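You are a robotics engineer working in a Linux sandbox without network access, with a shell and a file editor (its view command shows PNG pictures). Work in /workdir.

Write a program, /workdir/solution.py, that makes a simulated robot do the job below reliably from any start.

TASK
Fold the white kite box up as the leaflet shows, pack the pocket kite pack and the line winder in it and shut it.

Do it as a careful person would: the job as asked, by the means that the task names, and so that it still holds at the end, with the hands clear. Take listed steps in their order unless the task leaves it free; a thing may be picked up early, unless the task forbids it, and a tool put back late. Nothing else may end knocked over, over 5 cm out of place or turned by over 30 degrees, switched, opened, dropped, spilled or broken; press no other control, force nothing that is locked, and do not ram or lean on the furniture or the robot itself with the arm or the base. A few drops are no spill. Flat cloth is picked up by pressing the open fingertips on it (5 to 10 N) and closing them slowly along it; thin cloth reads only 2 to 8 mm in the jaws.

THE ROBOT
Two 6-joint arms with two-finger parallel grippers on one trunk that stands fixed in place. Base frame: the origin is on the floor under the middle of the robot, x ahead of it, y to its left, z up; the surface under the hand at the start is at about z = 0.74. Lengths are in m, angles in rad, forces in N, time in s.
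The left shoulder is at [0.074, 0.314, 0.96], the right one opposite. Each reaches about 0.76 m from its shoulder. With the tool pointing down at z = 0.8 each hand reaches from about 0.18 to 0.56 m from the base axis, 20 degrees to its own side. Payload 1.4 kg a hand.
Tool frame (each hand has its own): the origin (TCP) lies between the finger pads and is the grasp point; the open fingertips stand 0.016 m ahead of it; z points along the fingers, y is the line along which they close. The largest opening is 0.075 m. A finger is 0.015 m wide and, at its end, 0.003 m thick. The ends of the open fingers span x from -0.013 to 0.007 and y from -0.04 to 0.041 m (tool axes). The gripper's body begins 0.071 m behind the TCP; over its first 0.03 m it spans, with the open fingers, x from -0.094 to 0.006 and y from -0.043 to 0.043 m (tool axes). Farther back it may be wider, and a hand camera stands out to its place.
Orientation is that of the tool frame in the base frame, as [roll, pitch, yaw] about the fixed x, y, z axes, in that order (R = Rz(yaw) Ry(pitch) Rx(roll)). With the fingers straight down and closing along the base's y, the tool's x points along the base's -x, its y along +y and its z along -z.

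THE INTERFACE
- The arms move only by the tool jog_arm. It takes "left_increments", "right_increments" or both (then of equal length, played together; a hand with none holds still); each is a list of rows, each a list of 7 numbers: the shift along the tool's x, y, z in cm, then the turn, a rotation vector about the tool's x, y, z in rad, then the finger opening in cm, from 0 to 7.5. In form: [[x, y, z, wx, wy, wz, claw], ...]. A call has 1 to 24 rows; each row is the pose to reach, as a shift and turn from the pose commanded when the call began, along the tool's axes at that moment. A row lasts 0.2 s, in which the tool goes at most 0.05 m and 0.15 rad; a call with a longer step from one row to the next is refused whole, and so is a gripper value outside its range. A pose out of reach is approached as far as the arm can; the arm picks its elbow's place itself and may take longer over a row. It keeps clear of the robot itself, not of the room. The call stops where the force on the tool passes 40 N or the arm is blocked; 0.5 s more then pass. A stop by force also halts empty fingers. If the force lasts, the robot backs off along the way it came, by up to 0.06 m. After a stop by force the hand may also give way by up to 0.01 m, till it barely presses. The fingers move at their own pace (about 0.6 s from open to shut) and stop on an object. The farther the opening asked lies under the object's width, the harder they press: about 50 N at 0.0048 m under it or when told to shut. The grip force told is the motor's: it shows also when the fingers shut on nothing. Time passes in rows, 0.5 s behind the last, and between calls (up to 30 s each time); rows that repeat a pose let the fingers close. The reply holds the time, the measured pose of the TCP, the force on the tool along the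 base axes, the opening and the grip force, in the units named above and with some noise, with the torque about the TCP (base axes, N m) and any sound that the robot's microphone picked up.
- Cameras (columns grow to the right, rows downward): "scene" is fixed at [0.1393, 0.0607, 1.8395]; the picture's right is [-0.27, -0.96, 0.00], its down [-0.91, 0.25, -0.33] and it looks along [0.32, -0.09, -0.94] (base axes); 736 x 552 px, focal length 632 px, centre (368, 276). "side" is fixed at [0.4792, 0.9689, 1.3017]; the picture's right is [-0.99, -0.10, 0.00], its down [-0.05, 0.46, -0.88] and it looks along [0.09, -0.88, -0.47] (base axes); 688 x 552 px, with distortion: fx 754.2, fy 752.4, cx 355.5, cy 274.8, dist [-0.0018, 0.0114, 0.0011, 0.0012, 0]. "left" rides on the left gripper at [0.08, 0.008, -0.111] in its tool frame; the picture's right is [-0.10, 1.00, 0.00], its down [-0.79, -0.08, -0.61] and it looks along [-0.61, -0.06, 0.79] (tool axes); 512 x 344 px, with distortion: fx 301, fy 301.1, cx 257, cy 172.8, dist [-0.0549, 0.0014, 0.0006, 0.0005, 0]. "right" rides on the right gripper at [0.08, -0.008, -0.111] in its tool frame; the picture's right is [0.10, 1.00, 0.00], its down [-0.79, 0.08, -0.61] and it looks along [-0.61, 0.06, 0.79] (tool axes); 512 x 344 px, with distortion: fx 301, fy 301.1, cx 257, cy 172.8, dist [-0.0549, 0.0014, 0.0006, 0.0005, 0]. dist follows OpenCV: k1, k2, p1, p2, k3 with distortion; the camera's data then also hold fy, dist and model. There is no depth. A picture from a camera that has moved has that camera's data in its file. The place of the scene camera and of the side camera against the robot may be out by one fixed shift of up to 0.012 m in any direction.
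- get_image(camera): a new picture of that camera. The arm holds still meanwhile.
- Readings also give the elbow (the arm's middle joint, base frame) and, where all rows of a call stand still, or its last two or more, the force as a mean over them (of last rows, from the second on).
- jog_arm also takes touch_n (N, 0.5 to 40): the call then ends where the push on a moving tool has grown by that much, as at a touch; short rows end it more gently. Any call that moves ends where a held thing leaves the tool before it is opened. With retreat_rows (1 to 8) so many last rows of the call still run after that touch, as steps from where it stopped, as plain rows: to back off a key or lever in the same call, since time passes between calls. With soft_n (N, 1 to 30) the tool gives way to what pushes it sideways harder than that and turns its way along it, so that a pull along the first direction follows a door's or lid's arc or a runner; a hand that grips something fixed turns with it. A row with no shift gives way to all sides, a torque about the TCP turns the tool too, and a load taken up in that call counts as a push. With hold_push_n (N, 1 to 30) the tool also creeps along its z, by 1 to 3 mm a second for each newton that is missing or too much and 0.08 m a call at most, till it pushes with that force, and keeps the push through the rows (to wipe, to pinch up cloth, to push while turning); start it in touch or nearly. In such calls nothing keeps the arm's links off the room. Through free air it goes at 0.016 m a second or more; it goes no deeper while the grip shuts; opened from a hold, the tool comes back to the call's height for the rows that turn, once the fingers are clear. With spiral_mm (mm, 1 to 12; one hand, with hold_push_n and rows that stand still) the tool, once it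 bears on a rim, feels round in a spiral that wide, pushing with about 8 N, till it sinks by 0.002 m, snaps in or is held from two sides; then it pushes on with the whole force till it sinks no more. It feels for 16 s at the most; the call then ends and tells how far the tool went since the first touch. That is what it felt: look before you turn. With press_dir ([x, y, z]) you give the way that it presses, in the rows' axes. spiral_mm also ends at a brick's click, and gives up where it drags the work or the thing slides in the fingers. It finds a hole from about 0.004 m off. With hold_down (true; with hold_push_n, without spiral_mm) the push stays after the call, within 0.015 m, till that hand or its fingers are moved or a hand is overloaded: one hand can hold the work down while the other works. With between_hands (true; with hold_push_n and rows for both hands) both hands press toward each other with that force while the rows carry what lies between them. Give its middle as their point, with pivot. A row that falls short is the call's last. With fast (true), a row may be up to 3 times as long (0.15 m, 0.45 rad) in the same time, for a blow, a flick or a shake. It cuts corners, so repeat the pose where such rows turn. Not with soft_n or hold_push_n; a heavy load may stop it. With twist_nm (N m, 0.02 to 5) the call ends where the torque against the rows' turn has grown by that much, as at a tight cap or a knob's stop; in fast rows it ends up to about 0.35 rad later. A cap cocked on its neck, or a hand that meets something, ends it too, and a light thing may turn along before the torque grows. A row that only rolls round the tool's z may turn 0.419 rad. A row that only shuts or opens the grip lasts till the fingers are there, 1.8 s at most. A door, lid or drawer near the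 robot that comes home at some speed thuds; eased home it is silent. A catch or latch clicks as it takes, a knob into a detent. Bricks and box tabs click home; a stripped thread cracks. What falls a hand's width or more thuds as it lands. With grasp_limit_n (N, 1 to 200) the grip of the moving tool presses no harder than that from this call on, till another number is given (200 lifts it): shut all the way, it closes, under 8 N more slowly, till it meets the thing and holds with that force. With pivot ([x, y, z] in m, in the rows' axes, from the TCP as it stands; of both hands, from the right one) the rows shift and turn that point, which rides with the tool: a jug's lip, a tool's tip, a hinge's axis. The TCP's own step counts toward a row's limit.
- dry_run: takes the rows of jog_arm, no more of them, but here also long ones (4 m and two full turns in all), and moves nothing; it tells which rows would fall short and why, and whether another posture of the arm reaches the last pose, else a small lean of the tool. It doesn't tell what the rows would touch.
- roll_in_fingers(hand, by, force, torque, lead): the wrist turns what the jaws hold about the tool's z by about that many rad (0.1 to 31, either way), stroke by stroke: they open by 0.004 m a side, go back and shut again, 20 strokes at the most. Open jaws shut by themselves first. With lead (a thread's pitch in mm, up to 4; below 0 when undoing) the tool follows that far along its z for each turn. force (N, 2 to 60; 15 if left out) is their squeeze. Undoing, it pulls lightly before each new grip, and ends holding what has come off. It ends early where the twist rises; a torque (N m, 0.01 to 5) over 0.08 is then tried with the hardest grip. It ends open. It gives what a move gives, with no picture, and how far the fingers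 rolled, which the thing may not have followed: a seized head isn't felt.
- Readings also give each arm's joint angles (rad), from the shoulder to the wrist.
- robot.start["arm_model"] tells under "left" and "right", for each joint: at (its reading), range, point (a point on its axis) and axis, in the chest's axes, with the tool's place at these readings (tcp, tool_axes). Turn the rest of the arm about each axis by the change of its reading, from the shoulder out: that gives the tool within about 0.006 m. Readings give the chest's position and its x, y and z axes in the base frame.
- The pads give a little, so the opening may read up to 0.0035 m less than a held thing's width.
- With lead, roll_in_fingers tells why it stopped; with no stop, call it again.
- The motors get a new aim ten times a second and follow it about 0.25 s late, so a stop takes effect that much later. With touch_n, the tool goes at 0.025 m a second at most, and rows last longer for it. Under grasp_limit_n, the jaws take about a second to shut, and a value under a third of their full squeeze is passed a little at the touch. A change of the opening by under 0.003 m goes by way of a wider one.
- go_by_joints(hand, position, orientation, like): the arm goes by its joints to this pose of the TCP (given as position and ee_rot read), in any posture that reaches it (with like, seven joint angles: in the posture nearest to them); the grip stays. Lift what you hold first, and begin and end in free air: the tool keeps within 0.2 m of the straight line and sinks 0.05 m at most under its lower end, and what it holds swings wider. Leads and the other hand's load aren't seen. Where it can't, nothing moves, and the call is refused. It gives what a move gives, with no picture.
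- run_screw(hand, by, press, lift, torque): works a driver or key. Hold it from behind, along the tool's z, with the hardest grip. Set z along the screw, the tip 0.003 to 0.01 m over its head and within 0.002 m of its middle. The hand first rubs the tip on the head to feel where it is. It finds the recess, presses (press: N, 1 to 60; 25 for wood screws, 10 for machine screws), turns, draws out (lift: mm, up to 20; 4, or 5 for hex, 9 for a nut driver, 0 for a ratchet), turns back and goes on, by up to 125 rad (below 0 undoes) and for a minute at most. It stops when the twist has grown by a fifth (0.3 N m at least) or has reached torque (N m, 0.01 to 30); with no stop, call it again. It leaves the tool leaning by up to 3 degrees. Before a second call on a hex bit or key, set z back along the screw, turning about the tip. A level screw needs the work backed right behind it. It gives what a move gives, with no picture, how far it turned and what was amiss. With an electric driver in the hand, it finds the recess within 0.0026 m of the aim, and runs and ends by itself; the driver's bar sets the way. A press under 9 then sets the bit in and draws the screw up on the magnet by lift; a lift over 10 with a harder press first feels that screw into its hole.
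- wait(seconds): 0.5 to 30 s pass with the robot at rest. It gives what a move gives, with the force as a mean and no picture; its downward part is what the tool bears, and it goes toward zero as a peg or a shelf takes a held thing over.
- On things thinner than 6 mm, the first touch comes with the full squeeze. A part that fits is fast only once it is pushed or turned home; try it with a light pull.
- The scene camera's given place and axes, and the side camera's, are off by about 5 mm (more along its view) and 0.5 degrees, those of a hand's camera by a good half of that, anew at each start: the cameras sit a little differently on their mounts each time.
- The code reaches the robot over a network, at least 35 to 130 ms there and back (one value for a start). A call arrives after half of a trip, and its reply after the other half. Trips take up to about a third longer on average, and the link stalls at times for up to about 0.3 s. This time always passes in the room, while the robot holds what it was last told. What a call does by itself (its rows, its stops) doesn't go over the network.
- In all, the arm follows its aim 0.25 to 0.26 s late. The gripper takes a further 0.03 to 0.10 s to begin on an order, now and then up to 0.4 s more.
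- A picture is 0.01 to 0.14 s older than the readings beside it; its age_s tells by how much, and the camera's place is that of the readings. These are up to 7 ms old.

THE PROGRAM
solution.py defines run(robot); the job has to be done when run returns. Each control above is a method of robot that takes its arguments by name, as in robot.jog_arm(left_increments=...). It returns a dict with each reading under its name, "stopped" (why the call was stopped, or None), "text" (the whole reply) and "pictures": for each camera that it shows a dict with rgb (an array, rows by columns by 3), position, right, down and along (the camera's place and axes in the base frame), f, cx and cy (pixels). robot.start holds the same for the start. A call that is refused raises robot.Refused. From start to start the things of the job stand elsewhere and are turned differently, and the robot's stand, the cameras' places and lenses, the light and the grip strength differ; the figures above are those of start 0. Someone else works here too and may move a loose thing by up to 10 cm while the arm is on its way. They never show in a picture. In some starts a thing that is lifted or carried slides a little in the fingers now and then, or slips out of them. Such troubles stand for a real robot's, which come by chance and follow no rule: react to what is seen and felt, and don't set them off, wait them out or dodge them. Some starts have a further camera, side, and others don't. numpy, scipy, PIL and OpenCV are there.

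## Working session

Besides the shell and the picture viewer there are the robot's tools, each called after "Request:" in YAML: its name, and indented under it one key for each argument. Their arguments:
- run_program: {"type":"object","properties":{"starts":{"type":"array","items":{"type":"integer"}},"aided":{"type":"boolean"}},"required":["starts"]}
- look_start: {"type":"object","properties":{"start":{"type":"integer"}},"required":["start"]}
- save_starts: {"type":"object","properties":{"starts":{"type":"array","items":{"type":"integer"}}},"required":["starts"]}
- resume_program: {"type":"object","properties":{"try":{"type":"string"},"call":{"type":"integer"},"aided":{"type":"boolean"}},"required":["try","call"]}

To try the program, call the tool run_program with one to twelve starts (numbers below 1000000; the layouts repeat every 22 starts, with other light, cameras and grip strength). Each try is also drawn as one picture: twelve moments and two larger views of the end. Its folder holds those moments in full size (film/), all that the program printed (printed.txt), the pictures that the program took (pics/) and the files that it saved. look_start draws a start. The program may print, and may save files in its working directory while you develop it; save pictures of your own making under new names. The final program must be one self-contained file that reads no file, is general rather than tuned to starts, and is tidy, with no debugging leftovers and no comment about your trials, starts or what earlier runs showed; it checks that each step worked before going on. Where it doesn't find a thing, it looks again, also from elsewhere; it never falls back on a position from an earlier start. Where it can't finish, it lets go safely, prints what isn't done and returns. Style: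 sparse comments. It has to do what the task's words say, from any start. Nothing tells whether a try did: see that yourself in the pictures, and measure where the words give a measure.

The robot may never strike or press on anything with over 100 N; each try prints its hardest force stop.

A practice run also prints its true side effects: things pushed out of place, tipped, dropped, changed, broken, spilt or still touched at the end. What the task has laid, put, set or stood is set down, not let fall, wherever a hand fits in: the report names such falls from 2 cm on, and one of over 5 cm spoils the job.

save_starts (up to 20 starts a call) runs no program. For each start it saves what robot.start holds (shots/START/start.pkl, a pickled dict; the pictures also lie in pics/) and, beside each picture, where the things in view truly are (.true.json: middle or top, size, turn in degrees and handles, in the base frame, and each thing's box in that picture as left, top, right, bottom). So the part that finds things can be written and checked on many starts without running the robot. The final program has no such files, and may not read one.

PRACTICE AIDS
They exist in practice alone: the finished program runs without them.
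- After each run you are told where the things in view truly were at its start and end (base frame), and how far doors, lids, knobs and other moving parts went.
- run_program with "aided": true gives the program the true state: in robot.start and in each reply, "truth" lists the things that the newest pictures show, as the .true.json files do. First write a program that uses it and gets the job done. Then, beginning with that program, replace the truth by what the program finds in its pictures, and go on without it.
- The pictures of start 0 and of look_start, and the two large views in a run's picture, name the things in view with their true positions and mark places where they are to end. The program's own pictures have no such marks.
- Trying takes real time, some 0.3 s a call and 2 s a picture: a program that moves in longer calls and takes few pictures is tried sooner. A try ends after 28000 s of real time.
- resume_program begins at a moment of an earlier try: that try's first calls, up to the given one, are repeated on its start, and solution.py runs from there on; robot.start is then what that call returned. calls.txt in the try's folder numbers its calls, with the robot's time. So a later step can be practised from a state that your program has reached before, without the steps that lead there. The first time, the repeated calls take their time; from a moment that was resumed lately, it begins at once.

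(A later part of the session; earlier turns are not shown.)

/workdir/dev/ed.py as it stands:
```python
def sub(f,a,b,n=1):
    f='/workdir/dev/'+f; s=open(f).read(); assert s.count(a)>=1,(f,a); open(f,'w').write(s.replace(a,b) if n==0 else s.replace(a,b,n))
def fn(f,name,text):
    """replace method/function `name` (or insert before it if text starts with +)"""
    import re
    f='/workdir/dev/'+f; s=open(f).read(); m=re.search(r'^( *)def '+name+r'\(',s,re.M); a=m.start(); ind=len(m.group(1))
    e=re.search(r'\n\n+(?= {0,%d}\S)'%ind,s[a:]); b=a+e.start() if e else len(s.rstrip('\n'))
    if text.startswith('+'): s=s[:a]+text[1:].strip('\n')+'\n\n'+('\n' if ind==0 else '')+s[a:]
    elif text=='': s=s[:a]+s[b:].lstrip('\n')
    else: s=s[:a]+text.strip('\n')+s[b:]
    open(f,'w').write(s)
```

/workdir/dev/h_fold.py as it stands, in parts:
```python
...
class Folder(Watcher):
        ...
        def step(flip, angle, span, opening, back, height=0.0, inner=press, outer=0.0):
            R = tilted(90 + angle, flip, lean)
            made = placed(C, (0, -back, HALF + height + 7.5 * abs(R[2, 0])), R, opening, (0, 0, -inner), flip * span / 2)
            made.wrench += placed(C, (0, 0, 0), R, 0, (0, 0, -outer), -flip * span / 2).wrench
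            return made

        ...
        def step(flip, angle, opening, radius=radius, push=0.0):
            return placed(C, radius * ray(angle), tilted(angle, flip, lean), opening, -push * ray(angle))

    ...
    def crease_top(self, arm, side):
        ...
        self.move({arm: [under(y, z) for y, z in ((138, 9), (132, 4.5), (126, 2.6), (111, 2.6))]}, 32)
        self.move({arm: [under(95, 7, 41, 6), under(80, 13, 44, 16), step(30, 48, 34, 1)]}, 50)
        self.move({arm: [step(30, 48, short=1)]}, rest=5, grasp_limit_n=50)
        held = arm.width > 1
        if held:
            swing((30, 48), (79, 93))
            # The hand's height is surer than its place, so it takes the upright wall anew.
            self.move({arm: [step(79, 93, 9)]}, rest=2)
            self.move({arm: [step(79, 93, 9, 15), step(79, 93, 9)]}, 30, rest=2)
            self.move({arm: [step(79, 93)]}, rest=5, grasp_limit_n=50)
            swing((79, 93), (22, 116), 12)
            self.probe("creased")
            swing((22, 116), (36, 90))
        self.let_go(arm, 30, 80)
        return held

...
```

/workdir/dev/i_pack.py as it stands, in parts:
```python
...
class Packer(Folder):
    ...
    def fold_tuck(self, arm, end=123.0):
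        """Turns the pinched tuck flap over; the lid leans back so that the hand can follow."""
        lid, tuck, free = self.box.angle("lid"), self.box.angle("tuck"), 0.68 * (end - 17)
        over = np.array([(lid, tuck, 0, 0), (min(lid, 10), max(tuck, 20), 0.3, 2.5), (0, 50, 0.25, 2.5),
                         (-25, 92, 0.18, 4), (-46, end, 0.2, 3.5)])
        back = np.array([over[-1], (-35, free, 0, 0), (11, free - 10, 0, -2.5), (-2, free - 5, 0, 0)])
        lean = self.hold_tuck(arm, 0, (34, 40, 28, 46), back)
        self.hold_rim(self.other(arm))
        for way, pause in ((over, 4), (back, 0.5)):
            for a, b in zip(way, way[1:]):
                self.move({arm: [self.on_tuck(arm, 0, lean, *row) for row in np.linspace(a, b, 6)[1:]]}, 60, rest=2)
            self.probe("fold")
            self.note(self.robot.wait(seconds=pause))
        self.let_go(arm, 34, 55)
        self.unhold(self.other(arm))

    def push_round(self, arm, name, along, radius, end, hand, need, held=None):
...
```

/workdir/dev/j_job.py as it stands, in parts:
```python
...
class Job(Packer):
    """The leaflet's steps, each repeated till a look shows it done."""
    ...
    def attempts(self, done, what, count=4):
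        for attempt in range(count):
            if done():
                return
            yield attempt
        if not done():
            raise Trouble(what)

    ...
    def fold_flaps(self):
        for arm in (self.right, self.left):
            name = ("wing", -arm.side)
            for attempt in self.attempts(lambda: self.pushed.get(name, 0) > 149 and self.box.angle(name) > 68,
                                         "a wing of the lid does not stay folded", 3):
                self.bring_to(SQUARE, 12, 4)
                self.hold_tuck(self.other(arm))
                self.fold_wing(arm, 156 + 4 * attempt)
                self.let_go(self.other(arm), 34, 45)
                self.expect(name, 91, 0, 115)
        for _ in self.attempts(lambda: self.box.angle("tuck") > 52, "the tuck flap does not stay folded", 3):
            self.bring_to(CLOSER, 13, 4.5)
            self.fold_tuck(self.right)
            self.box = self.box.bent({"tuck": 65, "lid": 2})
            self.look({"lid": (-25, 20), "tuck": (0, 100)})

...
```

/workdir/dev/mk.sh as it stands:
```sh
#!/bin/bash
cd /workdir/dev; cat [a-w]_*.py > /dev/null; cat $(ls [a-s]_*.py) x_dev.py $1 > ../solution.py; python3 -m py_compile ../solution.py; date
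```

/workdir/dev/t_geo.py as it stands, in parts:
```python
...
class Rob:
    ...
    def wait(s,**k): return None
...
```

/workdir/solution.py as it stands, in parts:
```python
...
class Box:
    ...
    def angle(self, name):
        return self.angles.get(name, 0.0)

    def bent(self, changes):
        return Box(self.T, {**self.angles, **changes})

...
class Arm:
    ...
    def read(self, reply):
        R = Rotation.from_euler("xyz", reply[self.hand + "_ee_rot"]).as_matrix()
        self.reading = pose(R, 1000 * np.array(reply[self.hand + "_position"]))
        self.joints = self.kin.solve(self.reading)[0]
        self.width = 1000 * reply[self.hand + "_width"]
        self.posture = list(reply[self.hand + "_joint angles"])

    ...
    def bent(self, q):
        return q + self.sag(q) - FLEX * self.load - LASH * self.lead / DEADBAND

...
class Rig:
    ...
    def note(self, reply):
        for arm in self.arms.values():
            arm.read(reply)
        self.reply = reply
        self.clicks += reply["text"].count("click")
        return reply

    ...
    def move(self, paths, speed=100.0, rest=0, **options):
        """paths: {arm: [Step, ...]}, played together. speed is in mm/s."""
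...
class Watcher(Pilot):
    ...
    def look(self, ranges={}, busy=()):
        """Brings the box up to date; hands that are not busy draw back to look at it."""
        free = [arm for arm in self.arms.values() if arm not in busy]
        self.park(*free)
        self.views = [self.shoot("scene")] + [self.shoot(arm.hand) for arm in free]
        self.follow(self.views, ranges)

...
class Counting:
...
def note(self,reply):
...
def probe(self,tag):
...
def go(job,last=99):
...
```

```bash
cd /workdir && awk '/state10 /{p=1} /state11 /{p=0} p' runs/082_start108/log.txt | grep -v "^      " | cut -c1-170 | head -30; for s in 100 101 111; do awk '/state10 /{p=1} p' runs/082_start$s/log.txt | grep -E "fold_flaps|close " | cut -c1-130; done
```

```text
== state10 at call 445: pack the line winder (cpu 32)
466 fold_flaps [405, 2] -90 e[-4, -2]-0 w+=89(-8) F85 B87 q0.58
  TRACKFAIL w+
487 fold_flaps [402, 4] -90 e[-4, -3]-0 w+=89(-8) w-=90(+17) F84 B86 q0.56
  TRACKFAIL w- w+
512 fold_flaps [403, 3] -90 e[-4, -2]+0 lid=2(+7) tuck=63(-56) w+=89(-8) w-=90(+15) F85 B80 q0.55
  TRACKFAIL lid tuck w- w+
537 fold_flaps [403, 3] -90 e[-4, -3]+0 tuck=80(+4) w+=89(-8) w-=90(+14) F85 B81 q0.58
  TRACKFAIL w- w+
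512 fold_flaps [397, -13] -89 e[-5, 11]+1 w+=94 F83 B84 q0.62
533 fold_flaps [397, -12] -89 e[-5, 12]+1 w-=93(+2) F83 B83 q0.57
558 fold_flaps [397, -13] -88 e[-5, 12]+0 tuck=61 w-=93(+3) F84 B82 q0.53
578 close [397, -14] -88 e[-5, 12]+0 lid=36 w+=94(-4) w-=93(+3) F84 B92 q0.61
604 close [398, -15] -88 e[-6, 11]+0 front=87(+3) back=91 lid=91(-3) w+=94(-4) w-=93(+3) F90 B90 q0.64
499 fold_flaps [402, -4] -92 e[-2, -3]-1 w+=96(+2) F86 B84 q0.69
520 fold_flaps [403, -2] -93 e[-1, -4]+0 w-=89 F86 B85 q0.63
545 fold_flaps [404, -3] -92 e[-2, -3]-0 tuck=63 F86 B82 q0.62
565 close [403, -4] -93 e[-2, -3]+0 tuck=63(-5) F77 B89 q0.59
591 close [404, -5] -92 e[-2, -3]-1 front=85(-8) back=91(-2) F77 B89 q0.58
466 fold_flaps [400, -2] -91 e[1, 3]+0 tuck=-2 w+=90 F85 B86 q0.66
487 fold_flaps [396, 1] -91 e[1, 1]+0 w-=94 F85 B86 q0.61
512 fold_flaps [397, 1] -91 e[0, 1]+0 lid=3(+4) tuck=65 F85 B82 q0.63
532 close [396, 0] -91 e[0, 2]-0 lid=34(+4) tuck=65(-3) F85 B89 q0.59
558 close [396, 0] -91 e[0, 1]-0 front=84(+5) back=91 lid=91(-7) F89 B91 q0.69
```

```bash
cd /workdir && cat dev/t_look.py; python3 dev/t_look.py 082_start108 512
```

```text
exec(open('/workdir/dev/t_lib.py').read())
def looks(run):
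    f=open(f'/workdir/runs/{run}/looks.pkl','rb')
    while True:
        try: yield pickle.load(f)
        except EOFError: return
def mkviews(raws):
    out=[]
    for d,T,free in raws:
        d=dict(d); d['rgb']=cv2.imdecode(d['rgb'],1); v=View(d); v.T=T; v.free=cv2.imdecode(free,0).astype('f4'); v.rgb=d['rgb']; out.append(v)
    return out
def draw(views,boxes,out='/workdir/v/a.png',size=560):
    tiles=[]
    for v in views:
        P=v.project(boxes[0].corners()); c=(P.min(0)+P.max(0))/2; r=min(np.ptp(P,axis=0).max()/2+8,260); c=np.clip(c,0,v.rgb.shape[1::-1]); s=size/2/r
        im=cv2.warpAffine(v.rgb[...,::-1],np.array([[s,0,size/2-s*c[0]],[0,s,size/2-s*c[1]]]),(size,size),flags=cv2.INTER_CUBIC).copy()
        for b,col in zip(boxes,((0,0,255),(0,160,0))):
            for p in (v.project(v.edges(b.poses())[1])-c)*s+size/2: cv2.circle(im,tuple(np.round(p).astype(int)),1,col,-1)
        tiles.append(im)
    cv2.imwrite(out,np.hstack(tiles))
def latched_of(prior): return {s for s in (1,-1) if prior[1].get(('inner',s),0)>93 and prior[1].get(('outer',s),0)>85}
def short(n): return n if isinstance(n,str) else ''.join(w[0] for w in n[0].split())+'+-'[n[1]<0]
if __name__=='__main__' and len(sys.argv)>2:
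    for call,raws,prior,ranges,tr in looks(sys.argv[1]):
        if call==int(sys.argv[2]):
            views=mkviews(raws); b,q=track(views,Box(*prior),ranges,latched_of(prior))
            print(q,{short(k):(round(b.angle(k)),tr['angles'].get(k) if k in tr['fresh'] else None) for k in NAMES[1:] if abs(b.angle(k))>1})
            draw(views,[b],size=640)
0.5244565217391305 {'front': (93, None), 'back': (84, None), 'lid': (1, 2.4), 'tuck': (68, 62.6), 'fe+': (90, 89.4), 'be+': (90, None), 'w+': (80, 88.9), 'o+': (90, 89.5), 't+': (82, 80.4), 'i+': (98, 98.8), 'fe-': (90, 89.4), 'be-': (90, 89.4), 'w-': (105, 90.4), 'o-': (90, 89.5), 't-': (82, 80.3), 'i-': (98, 98.9)}
```

View /workdir/v/a.png

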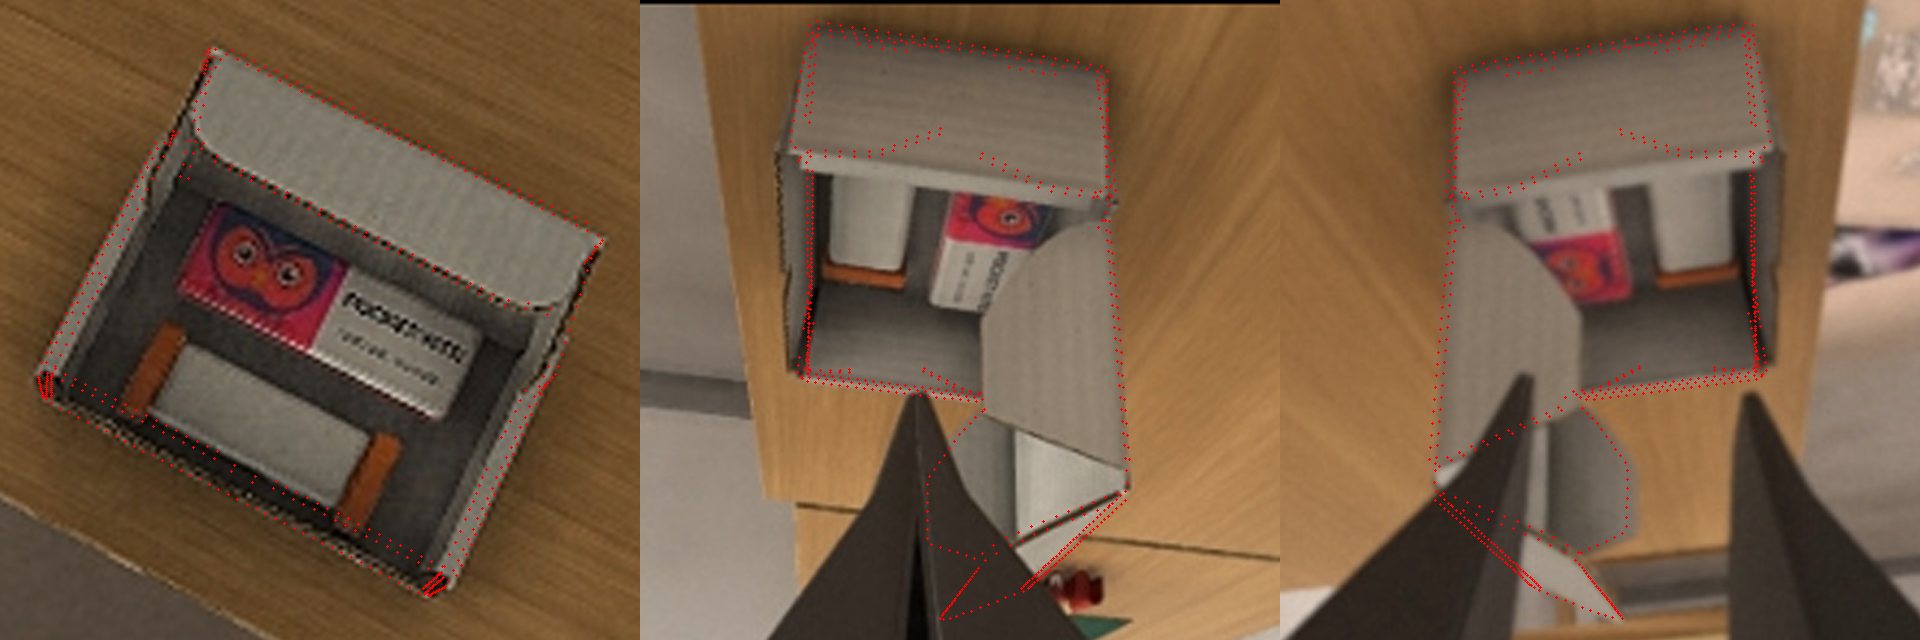

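```bash
cd /workdir && cat > /tmp/p.py <<'E'
exec(open('/workdir/dev/ed.py').read())
sub('i_pack.py','''            self.probe("fold")
            self.note(self.robot.wait(seconds=pause))
''','''            self.probe("fold")
            self.note(self.robot.wait(seconds=pause))
            if arm.width > 1:
                self.pushed["tuck"] = end
''')
sub('j_job.py','''        for _ in self.attempts(lambda: self.box.angle("tuck") > 52, "the tuck flap does not stay folded", 3):''',
'''        # A flap that stayed in the jaws has been folded; a second fold would take its spring.
        for _ in self.attempts(lambda: "tuck" in self.pushed or self.box.angle("tuck") > 52, "the tuck flap does not stay folded", 3):''')
sub('j_job.py','''            self.box = self.box.bent({"tuck": 65, "lid": 2})
            self.look({"lid": (-25, 20), "tuck": (0, 100)})''','''            self.box = self.box.bent({"tuck": 64, "lid": 2})
            self.look({"lid": (-12, 12), "tuck": (54, 74)} if "tuck" in self.pushed else {"lid": (-25, 20), "tuck": (0, 100)})''')
sub('h_fold.py','''            self.move({arm: [step(79, 93, 9, 15), step(79, 93, 9)]}, 30, rest=2)
            self.move({arm: [step(79, 93)]}, rest=5, grasp_limit_n=50)
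''','''            self.move({arm: [step(79, 93, 9, 13), step(79, 93, 9, 1)]}, 30, rest=2)
            self.move({arm: [step(79, 93, 0, 1)]}, rest=5, grasp_limit_n=50)
''')
E
python3 /tmp/p.py; cat > dev/e1.py <<'E'
def run(robot):
    OPT.update(cap=800, probe=('rolled','creased'))
    go(Job(Counting(robot)))
E
dev/mk.sh e1.py; python3 -c "import ast;ast.parse(open('solution.py').read())"; cp -r dev old/dev_083
```

```text
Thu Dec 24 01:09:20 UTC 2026
```

Request:
run_program:
  starts: [112,113,114,115,116,117,118,119,120,121,122,123]
  aided: true

```text
start 112: the program ran to its end; ended at 1236 s after 574 calls; force stops 0; side effects: none; picture: runs/083_start112/film.png
truly, at the start (base frame, m): white kite box middle [0.501, 0.173, 0.741], turned -176.0 degrees; pocket kite pack middle [0.381, 0.382, 0.749], turned -129.0 degrees; white kite box inside top [0.502, 0.169, 0.743], turned -176.0 degrees; line winder middle [0.36, -0.264, 0.748], turned -124.0 degrees; white kite box right lid wing middle [0.411, -0.005, 0.741], turned to 0.0 degrees (shut 90.0, open 0.0); white kite box right back ear middle [0.393, 0.08, 0.741], turned to 0.0 degrees (shut 90.0, open 0.0); white kite box right inner wall middle [0.314, 0.159, 0.741], turned to 0.0 degrees (shut 90.0, open 0.0); white kite box right wall top middle [0.346, 0.162, 0.741], turned to 0.0 degrees (shut 90.0, open 0.0); white kite box tuck flap middle [0.52, -0.077, 0.741], turned to -0.0 degrees (shut 90.0, open 0.0); white kite box lid middle [0.514, 0.003, 0.741], turned to -0.0 degrees (shut 90.0, open 0.0); white kite box right outer wall middle [0.379, 0.164, 0.741], turned to -0.0 degrees (shut 90.0, open 0.0); white kite box back wall middle [0.508, 0.087, 0.741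], turned to -0.0 degrees (shut 90.0, open 0.0); white kite box right front ear middle [0.381, 0.249, 0.741], turned to -0.0 degrees (shut 90.0, open 0.0); white kite box left lid wing middle [0.617, 0.01, 0.741], turned to 0.0 degrees (shut 90.0, open 0.0); white kite box left back ear middle [0.622, 0.097, 0.741], turned to 0.0 degrees (shut 90.0, open 0.0); white kite box front wall middle [0.495, 0.259, 0.741], turned to 0.0 degrees (shut 90.0, open 0.0)
truly, at the end (base frame, m): white kite box middle [0.396, -0.007, 0.741], turned -91.0 degrees; pocket kite pack middle [0.428, -0.005, 0.752], turned 89.0 degrees; line winder middle [0.37, 0.0, 0.751], turned -90.0 degrees; white kite box right wall top middle [0.395, -0.098, 0.801], turned to 81.7 degrees (shut 90.0, open 0.0); white kite box left wall top middle [0.397, 0.083, 0.801], turned to 80.5 degrees (shut 90.0, open 0.0); white kite box right outer wall middle [0.395, -0.101, 0.771], turned to 89.6 degrees (shut 90.0, open 0.0); white kite box right inner wall middle [0.395, -0.094, 0.772], turned to 97.5 degrees (shut 90.0, open 0.0); white kite box right lid wing middle [0.396, -0.088, 0.777], turned to 93.4 degrees (shut 90.0, open 0.0); white kite box right front ear middle [0.361, -0.097, 0.772], turned to 89.5 degrees (shut 90.0, open 0.0); white kite box left outer wall middle [0.397, 0.086, 0.771], turned to 89.6 degrees (shut 90.0, open 0.0); white kite box left front ear middle [0.363, 0.083, 0.772], turned to 89.5 degrees (shut 90.0, open 0.0); white kite box left lid wing middle [0.398, 0.075, 0.777], turned to 89.9 degrees (shut 90.0, open 0.0); white kite box left inner wall middle [0.397, 0.079, 0.773], turned to 98.7 degrees (shut 90.0, open 0.0); white kite box lid middle [0.397, -0.007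, 0.798], turned to 91.1 degrees (shut 90.0, open 0.0); white kite box tuck flap middle [0.342, -0.007, 0.77], turned to 88.3 degrees (shut 90.0, open 0.0); white kite box back wall middle [0.452, -0.008, 0.771], turned to 91.2 degrees (shut 90.0, open 0.0)
truly, parts that move: white kite box right lid wing turns from 90 (shut) to 0 (open) degrees: 0 at the start, 0 to 163 on the way, 93.4 at the end; white kite box right back ear turns from 90 (shut) to 0 (open) degrees: 0 at the start, -5.5 to 147.8 on the way, 89.5 at the end; white kite box right inner wall turns from 90 (shut) to 0 (open) degrees: 0 at the start, -0.3 to 109 on the way, 97.5 at the end; white kite box right wall top turns from 90 (shut) to 0 (open) degrees: 0 at the start, -3.3 to 97.9 on the way, 81.7 at the end; white kite box tuck flap turns from 90 (shut) to 0 (open) degrees: -0 at the start, -4.6 to 119.3 on the way, 88.3 at the end; white kite box lid turns from 90 (shut) to 0 (open) degrees: -0 at the start, -37 to 91.2 on the way, 91.1 at the end; white kite box right outer wall turns from 90 (shut) to 0 (open) degrees: -0 at the start, -0.3 to 90.4 on the way, 89.6 at the end; white kite box back wall turns from 90 (shut) to 0 (open) degrees: -0 at the start, -0 to 138.4 on the way, 91.2 at the end

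start 113: the program ran to its end; ended at 1200 s after 564 calls; force stops 0; side effects: none; picture: runs/083_start113/film.png
truly, at the start (base frame, m): white kite box middle [0.471, -0.064, 0.741], turned -148.0 degrees; pocket kite pack middle [0.539, 0.297, 0.749], turned -88.0 degrees; white kite box inside top [0.473, -0.068, 0.743], turned -148.0 degrees; line winder middle [0.6, -0.403, 0.748], turned -120.0 degrees; white kite box front wall middle [0.425, 0.008, 0.741], turned to 0.0 degrees (shut 90.0, open 0.0); white kite box right front ear middle [0.329, -0.054, 0.741], turned to -0.0 degrees (shut 90.0, open 0.0); white kite box left front ear middle [0.523, 0.069, 0.741], turned to -0.0 degrees (shut 90.0, open 0.0); white kite box right outer wall middle [0.367, -0.13, 0.741], turned to -0.0 degrees (shut 90.0, open 0.0); white kite box right wall top middle [0.34, -0.148, 0.741], turned to 0.0 degrees (shut 90.0, open 0.0); white kite box right inner wall middle [0.312, -0.165, 0.741], turned to 0.0 degrees (shut 90.0, open 0.0); white kite box left outer wall middle [0.575, 0.002, 0.741], turned to -0.0 degrees (shut 90.0, open 0.0); white kite box left wall top middle [0.603, 0.019, 0.741], turned to 0.0 degrees (shut 90.0, open 0.0); white kite box back wall middle [0.517, -0.137, 0.741], turned to -0.0 degrees (shut 90.0, open 0.0); white kite box left inner wall middle [0.63, 0.036, 0.741], turned to 0.0 degrees (shut 90.0, open 0.0); white kite box right back ear middle [0.42, -0.197, 0.741], turned to 0.0 degrees (shut 90.0, open 0.0); white kite box right lid wing middle [0.476, -0.265, 0.741], turned to 0.0 degrees (shut 90.0, open 0.0)
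truly, at the end (base frame, m): white kite box middle [0.411, -0.012, 0.741], turned -91.0 degrees; line winder middle [0.385, -0.008, 0.751], turned -90.0 degrees; white kite box right wall top middle [0.409, -0.103, 0.801], turned to 80.9 degrees (shut 90.0, open 0.0); white kite box left wall top middle [0.412, 0.078, 0.801], turned to 81.1 degrees (shut 90.0, open 0.0); white kite box right outer wall middle [0.409, -0.106, 0.771], turned to 89.6 degrees (shut 90.0, open 0.0); white kite box right front ear middle [0.374, -0.102, 0.772], turned to 89.5 degrees (shut 90.0, open 0.0); white kite box right lid wing middle [0.409, -0.094, 0.777], turned to 92.3 degrees (shut 90.0, open 0.0); white kite box right inner wall middle [0.409, -0.099, 0.773], turned to 98.3 degrees (shut 90.0, open 0.0); white kite box left outer wall middle [0.413, 0.081, 0.771], turned to 89.6 degrees (shut 90.0, open 0.0); white kite box left front ear middle [0.378, 0.078, 0.772], turned to 89.5 degrees (shut 90.0, open 0.0); white kite box left inner wall middle [0.412, 0.074, 0.773], turned to 98.1 degrees (shut 90.0, open 0.0); white kite box left lid wing middle [0.413, 0.068, 0.777], turned to 92.9 degrees (shut 90.0, open 0.0); white kite box lid middle [0.411, -0.012, 0.798], turned to 91.1 degrees (shut 90.0, open 0.0); white kite box tuck flap middle [0.357, -0.011, 0.77], turned to 88.4 degrees (shut 90.0, open 0.0); white kite box front wall middle [0.351, -0.011, 0.771], turned to 83.4 degrees (shut 90.0, open 0.0); white kite box back wall middle [0.466, -0.014, 0.771], turned to 91.3 degrees (shut 90.0, open 0.0)
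truly, parts that move: white kite box front wall turns from 90 (shut) to 0 (open) degrees: 0 at the start, 0 to 149 on the way, 83.4 at the end; white kite box right front ear turns from 90 (shut) to 0 (open) degrees: -0 at the start, -29.4 to 150.5 on the way, 89.5 at the end; white kite box left front ear turns from 90 (shut) to 0 (open) degrees: -0 at the start, -29.4 to 148.9 on the way, 89.5 at the end; white kite box right outer wall turns from 90 (shut) to 0 (open) degrees: -0 at the start, -0.2 to 90.4 on the way, 89.6 at the end; white kite box right wall top turns from 90 (shut) to 0 (open) degrees: 0 at the start, -1.6 to 98 on the way, 80.9 at the end; white kite box right inner wall turns from 90 (shut) to 0 (open) degrees: 0 at the start, -0.1 to 110 on the way, 98.3 at the end; white kite box left outer wall turns from 90 (shut) to 0 (open) degrees: -0 at the start, -0.2 to 90.4 on the way, 89.6 at the end; white kite box left wall top turns from 90 (shut) to 0 (open) degrees: 0 at the start, -1.3 to 83.3 on the way, 81.1 at the end

start 114: the program ran to its end; ended at 1284 s after 619 calls; force stops 0; side effects: none; picture: runs/083_start114/film.png
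truly, at the start (base frame, m): white kite box middle [0.513, 0.078, 0.741], turned 20.0 degrees; pocket kite pack middle [0.412, 0.502, 0.749], turned 44.0 degrees; white kite box inside top [0.511, 0.081, 0.743], turned 20.0 degrees; line winder middle [0.557, -0.159, 0.748], turned 125.0 degrees; white kite box left lid wing middle [0.356, 0.203, 0.741], turned to 0.0 degrees (shut 90.0, open 0.0); white kite box tuck flap middle [0.426, 0.313, 0.741], turned to -0.0 degrees (shut 90.0, open 0.0); white kite box lid middle [0.454, 0.238, 0.741], turned to -0.0 degrees (shut 90.0, open 0.0); white kite box left back ear middle [0.376, 0.117, 0.741], turned to 0.0 degrees (shut 90.0, open 0.0); white kite box back wall middle [0.483, 0.158, 0.741], turned to -0.0 degrees (shut 90.0, open 0.0); white kite box left outer wall middle [0.397, 0.035, 0.741], turned to -0.0 degrees (shut 90.0, open 0.0); white kite box left wall top middle [0.366, 0.024, 0.741], turned to 0.0 degrees (shut 90.0, open 0.0); white kite box left inner wall middle [0.336, 0.013, 0.741], turned to 0.0 degrees (shut 90.0, open 0.0); white kite box right lid wing middle [0.551, 0.274, 0.741], turned to 0.0 degrees (shut 90.0, open 0.0); white kite box right back ear middle [0.591, 0.197, 0.741], turned to 0.0 degrees (shut 90.0, open 0.0); white kite box left front ear middle [0.434, -0.042, 0.741], turned to -0.0 degrees (shut 90.0, open 0.0); white kite box front wall middle [0.542, -0.003, 0.741], turned to 0.0 degrees (shut 90.0, open 0.0)
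truly, at the end (base frame, m): white kite box middle [0.399, 0.01, 0.741], turned -91.0 degrees; pocket kite pack middle [0.43, 0.011, 0.752], turned -91.0 degrees; white kite box left wall top middle [0.401, 0.1, 0.801], turned to 80.8 degrees (shut 90.0, open 0.0); white kite box right wall top middle [0.397, -0.081, 0.801], turned to 82.2 degrees (shut 90.0, open 0.0); white kite box left outer wall middle [0.401, 0.103, 0.771], turned to 89.6 degrees (shut 90.0, open 0.0); white kite box left front ear middle [0.366, 0.1, 0.772], turned to 89.5 degrees (shut 90.0, open 0.0); white kite box right outer wall middle [0.397, -0.084, 0.771], turned to 89.6 degrees (shut 90.0, open 0.0); white kite box left lid wing middle [0.401, 0.092, 0.777], turned to 89.0 degrees (shut 90.0, open 0.0); white kite box left inner wall middle [0.401, 0.096, 0.773], turned to 98.4 degrees (shut 90.0, open 0.0); white kite box right front ear middle [0.362, -0.08, 0.772], turned to 89.5 degrees (shut 90.0, open 0.0); white kite box right inner wall middle [0.397, -0.077, 0.772], turned to 97.0 degrees (shut 90.0, open 0.0); white kite box right lid wing middle [0.397, -0.071, 0.777], turned to 94.5 degrees (shut 90.0, open 0.0); white kite box lid middle [0.399, 0.01, 0.798], turned to 91.1 degrees (shut 90.0, open 0.0); white kite box tuck flap middle [0.345, 0.011, 0.77], turned to 88.3 degrees (shut 90.0, open 0.0); white kite box front wall middle [0.339, 0.011, 0.771], turned to 84.3 degrees (shut 90.0, open 0.0); white kite box back wall middle [0.455, 0.008, 0.771], turned to 91.3 degrees (shut 90.0, open 0.0)
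truly, parts that move: white kite box left lid wing turns from 90 (shut) to 0 (open) degrees: 0 at the start, -0.6 to 155 on the way, 89 at the end; white kite box tuck flap turns from 90 (shut) to 0 (open) degrees: -0 at the start, -4.6 to 119.1 on the way, 88.3 at the end; white kite box lid turns from 90 (shut) to 0 (open) degrees: -0 at the start, -37.9 to 91.2 on the way, 91.1 at the end; white kite box left back ear turns from 90 (shut) to 0 (open) degrees: 0 at the start, -1.3 to 146.8 on the way, 89.5 at the end; white kite box back wall turns from 90 (shut) to 0 (open) degrees: -0 at the start, -0.1 to 138.4 on the way, 91.3 at the end; white kite box left outer wall turns from 90 (shut) to 0 (open) degrees: -0 at the start, -0.3 to 90.4 on the way, 89.6 at the end; white kite box left wall top turns from 90 (shut) to 0 (open) degrees: 0 at the start, -2.9 to 97.5 on the way, 80.8 at the end; white kite box left inner wall turns from 90 (shut) to 0 (open) degrees: 0 at the start, -0.3 to 109.7 on the way, 98.4 at the end

start 115: the program ran to its end; ended at 1177 s after 577 calls; force stops 0; side effects: none; picture: runs/083_start115/film.png
truly, at the start (base frame, m): white kite box middle [0.469, -0.062, 0.741], turned 14.0 degrees; pocket kite pack middle [0.368, 0.363, 0.749], turned -12.0 degrees; white kite box inside top [0.468, -0.059, 0.743], turned 14.0 degrees; line winder middle [0.439, -0.333, 0.748], turned -47.0 degrees; white kite box left inner wall middle [0.286, -0.108, 0.741], turned to 0.0 degrees (shut 90.0, open 0.0); white kite box left wall top middle [0.318, -0.101, 0.741], turned to 0.0 degrees (shut 90.0, open 0.0); white kite box left lid wing middle [0.326, 0.078, 0.741], turned to 0.0 degrees (shut 90.0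, open 0.0); white kite box left outer wall middle [0.35, -0.092, 0.741], turned to -0.0 degrees (shut 90.0, open 0.0); white kite box left front ear middle [0.378, -0.173, 0.741], turned to -0.0 degrees (shut 90.0, open 0.0); white kite box tuck flap middle [0.407, 0.181, 0.741], turned to -0.0 degrees (shut 90.0, open 0.0); white kite box lid middle [0.427, 0.103, 0.741], turned to -0.0 degrees (shut 90.0, open 0.0); white kite box left back ear middle [0.337, -0.008, 0.741], turned to 0.0 degrees (shut 90.0, open 0.0); white kite box back wall middle [0.448, 0.021, 0.741], turned to -0.0 degrees (shut 90.0, open 0.0); white kite box front wall middle [0.49, -0.146, 0.741], turned to 0.0 degrees (shut 90.0, open 0.0); white kite box right lid wing middle [0.527, 0.129, 0.741], turned to 0.0 degrees (shut 90.0, open 0.0); white kite box right back ear middle [0.56, 0.048, 0.741], turned to 0.0 degrees (shut 90.0, open 0.0)
truly, at the end (base frame, m): white kite box middle [0.397, 0.001, 0.741], turned -92.0 degrees; pocket kite pack middle [0.428, 0.004, 0.752], turned -92.0 degrees; line winder middle [0.371, 0.006, 0.751], turned 89.0 degrees; white kite box left wall top middle [0.399, 0.091, 0.801], turned to 81.1 degrees (shut 90.0, open 0.0); white kite box right wall top middle [0.394, -0.089, 0.801], turned to 80.9 degrees (shut 90.0, open 0.0); white kite box left outer wall middle [0.399, 0.094, 0.771], turned to 89.6 degrees (shut 90.0, open 0.0); white kite box left front ear middle [0.366, 0.092, 0.772], turned to 89.5 degrees (shut 90.0, open 0.0); white kite box right outer wall middle [0.394, -0.093, 0.771], turned to 89.6 degrees (shut 90.0, open 0.0); white kite box left inner wall middle [0.399, 0.087, 0.773], turned to 98.1 degrees (shut 90.0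, open 0.0); white kite box left lid wing middle [0.399, 0.082, 0.777], turned to 92.6 degrees (shut 90.0, open 0.0); white kite box right inner wall middle [0.394, -0.086, 0.773], turned to 98.3 degrees (shut 90.0, open 0.0); white kite box right front ear middle [0.36, -0.088, 0.772], turned to 89.5 degrees (shut 90.0, open 0.0); white kite box right lid wing middle [0.394, -0.08, 0.777], turned to 92.8 degrees (shut 90.0, open 0.0); white kite box lid middle [0.397, 0.001, 0.798], turned to 91.0 degrees (shut 90.0, open 0.0); white kite box tuck flap middle [0.343, 0.002, 0.77], turned to 88.4 degrees (shut 90.0, open 0.0); white kite box front wall middle [0.338, 0.003, 0.771], turned to 85.4 degrees (shut 90.0, open 0.0)
truly, parts that move: white kite box left inner wall turns from 90 (shut) to 0 (open) degrees: 0 at the start, -0.4 to 109.2 on the way, 98.1 at the end; white kite box left wall top turns from 90 (shut) to 0 (open) degrees: 0 at the start, -1.2 to 98.4 on the way, 81.1 at the end; white kite box left lid wing turns from 90 (shut) to 0 (open) degrees: 0 at the start, -0.1 to 161.9 on the way, 92.6 at the end; white kite box left outer wall turns from 90 (shut) to 0 (open) degrees: -0 at the start, -0.2 to 90.4 on the way, 89.6 at the end; white kite box left front ear turns from 90 (shut) to 0 (open) degrees: -0 at the start, -28.9 to 151.7 on the way, 89.5 at the end; white kite box tuck flap turns from 90 (shut) to 0 (open) degrees: -0 at the start, -4.9 to 121.6 on the way, 88.4 at the end; white kite box lid turns from 90 (shut) to 0 (open) degrees: -0 at the start, -42.6 to 91.1 on the way, 91 at the end; white kite box left back ear turns from 90 (shut) to 0 (open) degrees: 0 at the start, -3.2 to 149.3 on the way, 89.5 at the end

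start 116: the program ran to its end; ended at 1219 s after 575 calls; force stops 0; side effects: none; picture: runs/083_start116/film.png
truly, at the start (base frame, m): white kite box middle [0.448, -0.01, 0.741], turned -98.0 degrees; pocket kite pack middle [0.464, 0.352, 0.749], turned 8.0 degrees; white kite box inside top [0.452, -0.01, 0.743], turned -98.0 degrees; line winder middle [0.512, -0.401, 0.748], turned -127.0 degrees; white kite box left front ear middle [0.38, 0.116, 0.741], turned to -0.0 degrees (shut 90.0, open 0.0); white kite box right inner wall middle [0.421, -0.196, 0.741], turned to 0.0 degrees (shut 90.0, open 0.0); white kite box right front ear middle [0.348, -0.111, 0.741], turned to -0.0 degrees (shut 90.0, open 0.0); white kite box right wall top middle [0.426, -0.164, 0.741], turned to 0.0 degrees (shut 90.0, open 0.0); white kite box front wall middle [0.363, 0.002, 0.741], turned to 0.0 degrees (shut 90.0, open 0.0); white kite box right outer wall middle [0.43, -0.132, 0.741], turned to -0.0 degrees (shut 90.0, open 0.0); white kite box left outer wall middle [0.465, 0.112, 0.741], turned to -0.0 degrees (shut 90.0, open 0.0); white kite box left wall top middle [0.47, 0.144, 0.741], turned to 0.0 degrees (shut 90.0, open 0.0); white kite box left inner wall middle [0.475, 0.176, 0.741], turned to 0.0 degrees (shut 90.0, open 0.0); white kite box right back ear middle [0.515, -0.136, 0.741], turned to 0.0 degrees (shut 90.0, open 0.0); white kite box left back ear middle [0.548, 0.092, 0.741], turned to 0.0 degrees (shut 90.0, open 0.0); white kite box back wall middle [0.533, -0.022, 0.741], turned to -0.0 degrees (shut 90.0, open 0.0)
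truly, at the end (base frame, m): white kite box middle [0.4, 0.003, 0.741], turned -90.0 degrees; pocket kite pack middle [0.431, 0.004, 0.752], turned -90.0 degrees; line winder middle [0.374, 0.007, 0.751], turned -88.0 degrees; white kite box right wall top middle [0.4, -0.088, 0.801], turned to 81.8 degrees (shut 90.0, open 0.0); white kite box left wall top middle [0.4, 0.093, 0.801], turned to 81.3 degrees (shut 90.0, open 0.0); white kite box right outer wall middle [0.4, -0.091, 0.771], turned to 89.6 degrees (shut 90.0, open 0.0); white kite box right front ear middle [0.366, -0.088, 0.772], turned to 89.5 degrees (shut 90.0, open 0.0); white kite box left outer wall middle [0.4, 0.096, 0.771], turned to 89.6 degrees (shut 90.0, open 0.0); white kite box right inner wall middle [0.4, -0.084, 0.772], turned to 97.4 degrees (shut 90.0, open 0.0); white kite box right lid wing middle [0.401, -0.077, 0.777], turned to 95.6 degrees (shut 90.0, open 0.0); white kite box left front ear middle [0.366, 0.093, 0.772], turned to 89.5 degrees (shut 90.0, open 0.0); white kite box left lid wing middle [0.4, 0.084, 0.777], turned to 90.8 degrees (shut 90.0, open 0.0); white kite box left inner wall middle [0.4, 0.089, 0.773], turned to 97.9 degrees (shut 90.0, open 0.0); white kite box lid middle [0.4, 0.003, 0.798], turned to 91.2 degrees (shut 90.0, open 0.0); white kite box tuck flap middle [0.346, 0.002, 0.77], turned to 88.2 degrees (shut 90.0, open 0.0); white kite box front wall middle [0.341, 0.002, 0.771], turned to 84.9 degrees (shut 90.0, open 0.0)
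truly, parts that move: white kite box left front ear turns from 90 (shut) to 0 (open) degrees: -0 at the start, -30.1 to 148.8 on the way, 89.5 at the end; white kite box right inner wall turns from 90 (shut) to 0 (open) degrees: 0 at the start, -0.3 to 108.9 on the way, 97.4 at the end; white kite box right front ear turns from 90 (shut) to 0 (open) degrees: -0 at the start, -30.1 to 150.5 on the way, 89.5 at the end; white kite box right wall top turns from 90 (shut) to 0 (open) degrees: 0 at the start, -1.7 to 98.5 on the way, 81.8 at the end; white kite box front wall turns from 90 (shut) to 0 (open) degrees: 0 at the start, 0 to 149.2 on the way, 84.9 at the end; white kite box right outer wall turns from 90 (shut) to 0 (open) degrees: -0 at the start, -0.2 to 90.4 on the way, 89.6 at the end; white kite box left outer wall turns from 90 (shut) to 0 (open) degrees: -0 at the start, -0.2 to 90.4 on the way, 89.6 at the end; white kite box left wall top turns from 90 (shut) to 0 (open) degrees: 0 at the start, -1.5 to 98.6 on the way, 81.3 at the end

start 117: the program ran to its end; ended at 1311 s after 619 calls; force stops 0; side effects: none; picture: runs/083_start117/film.png
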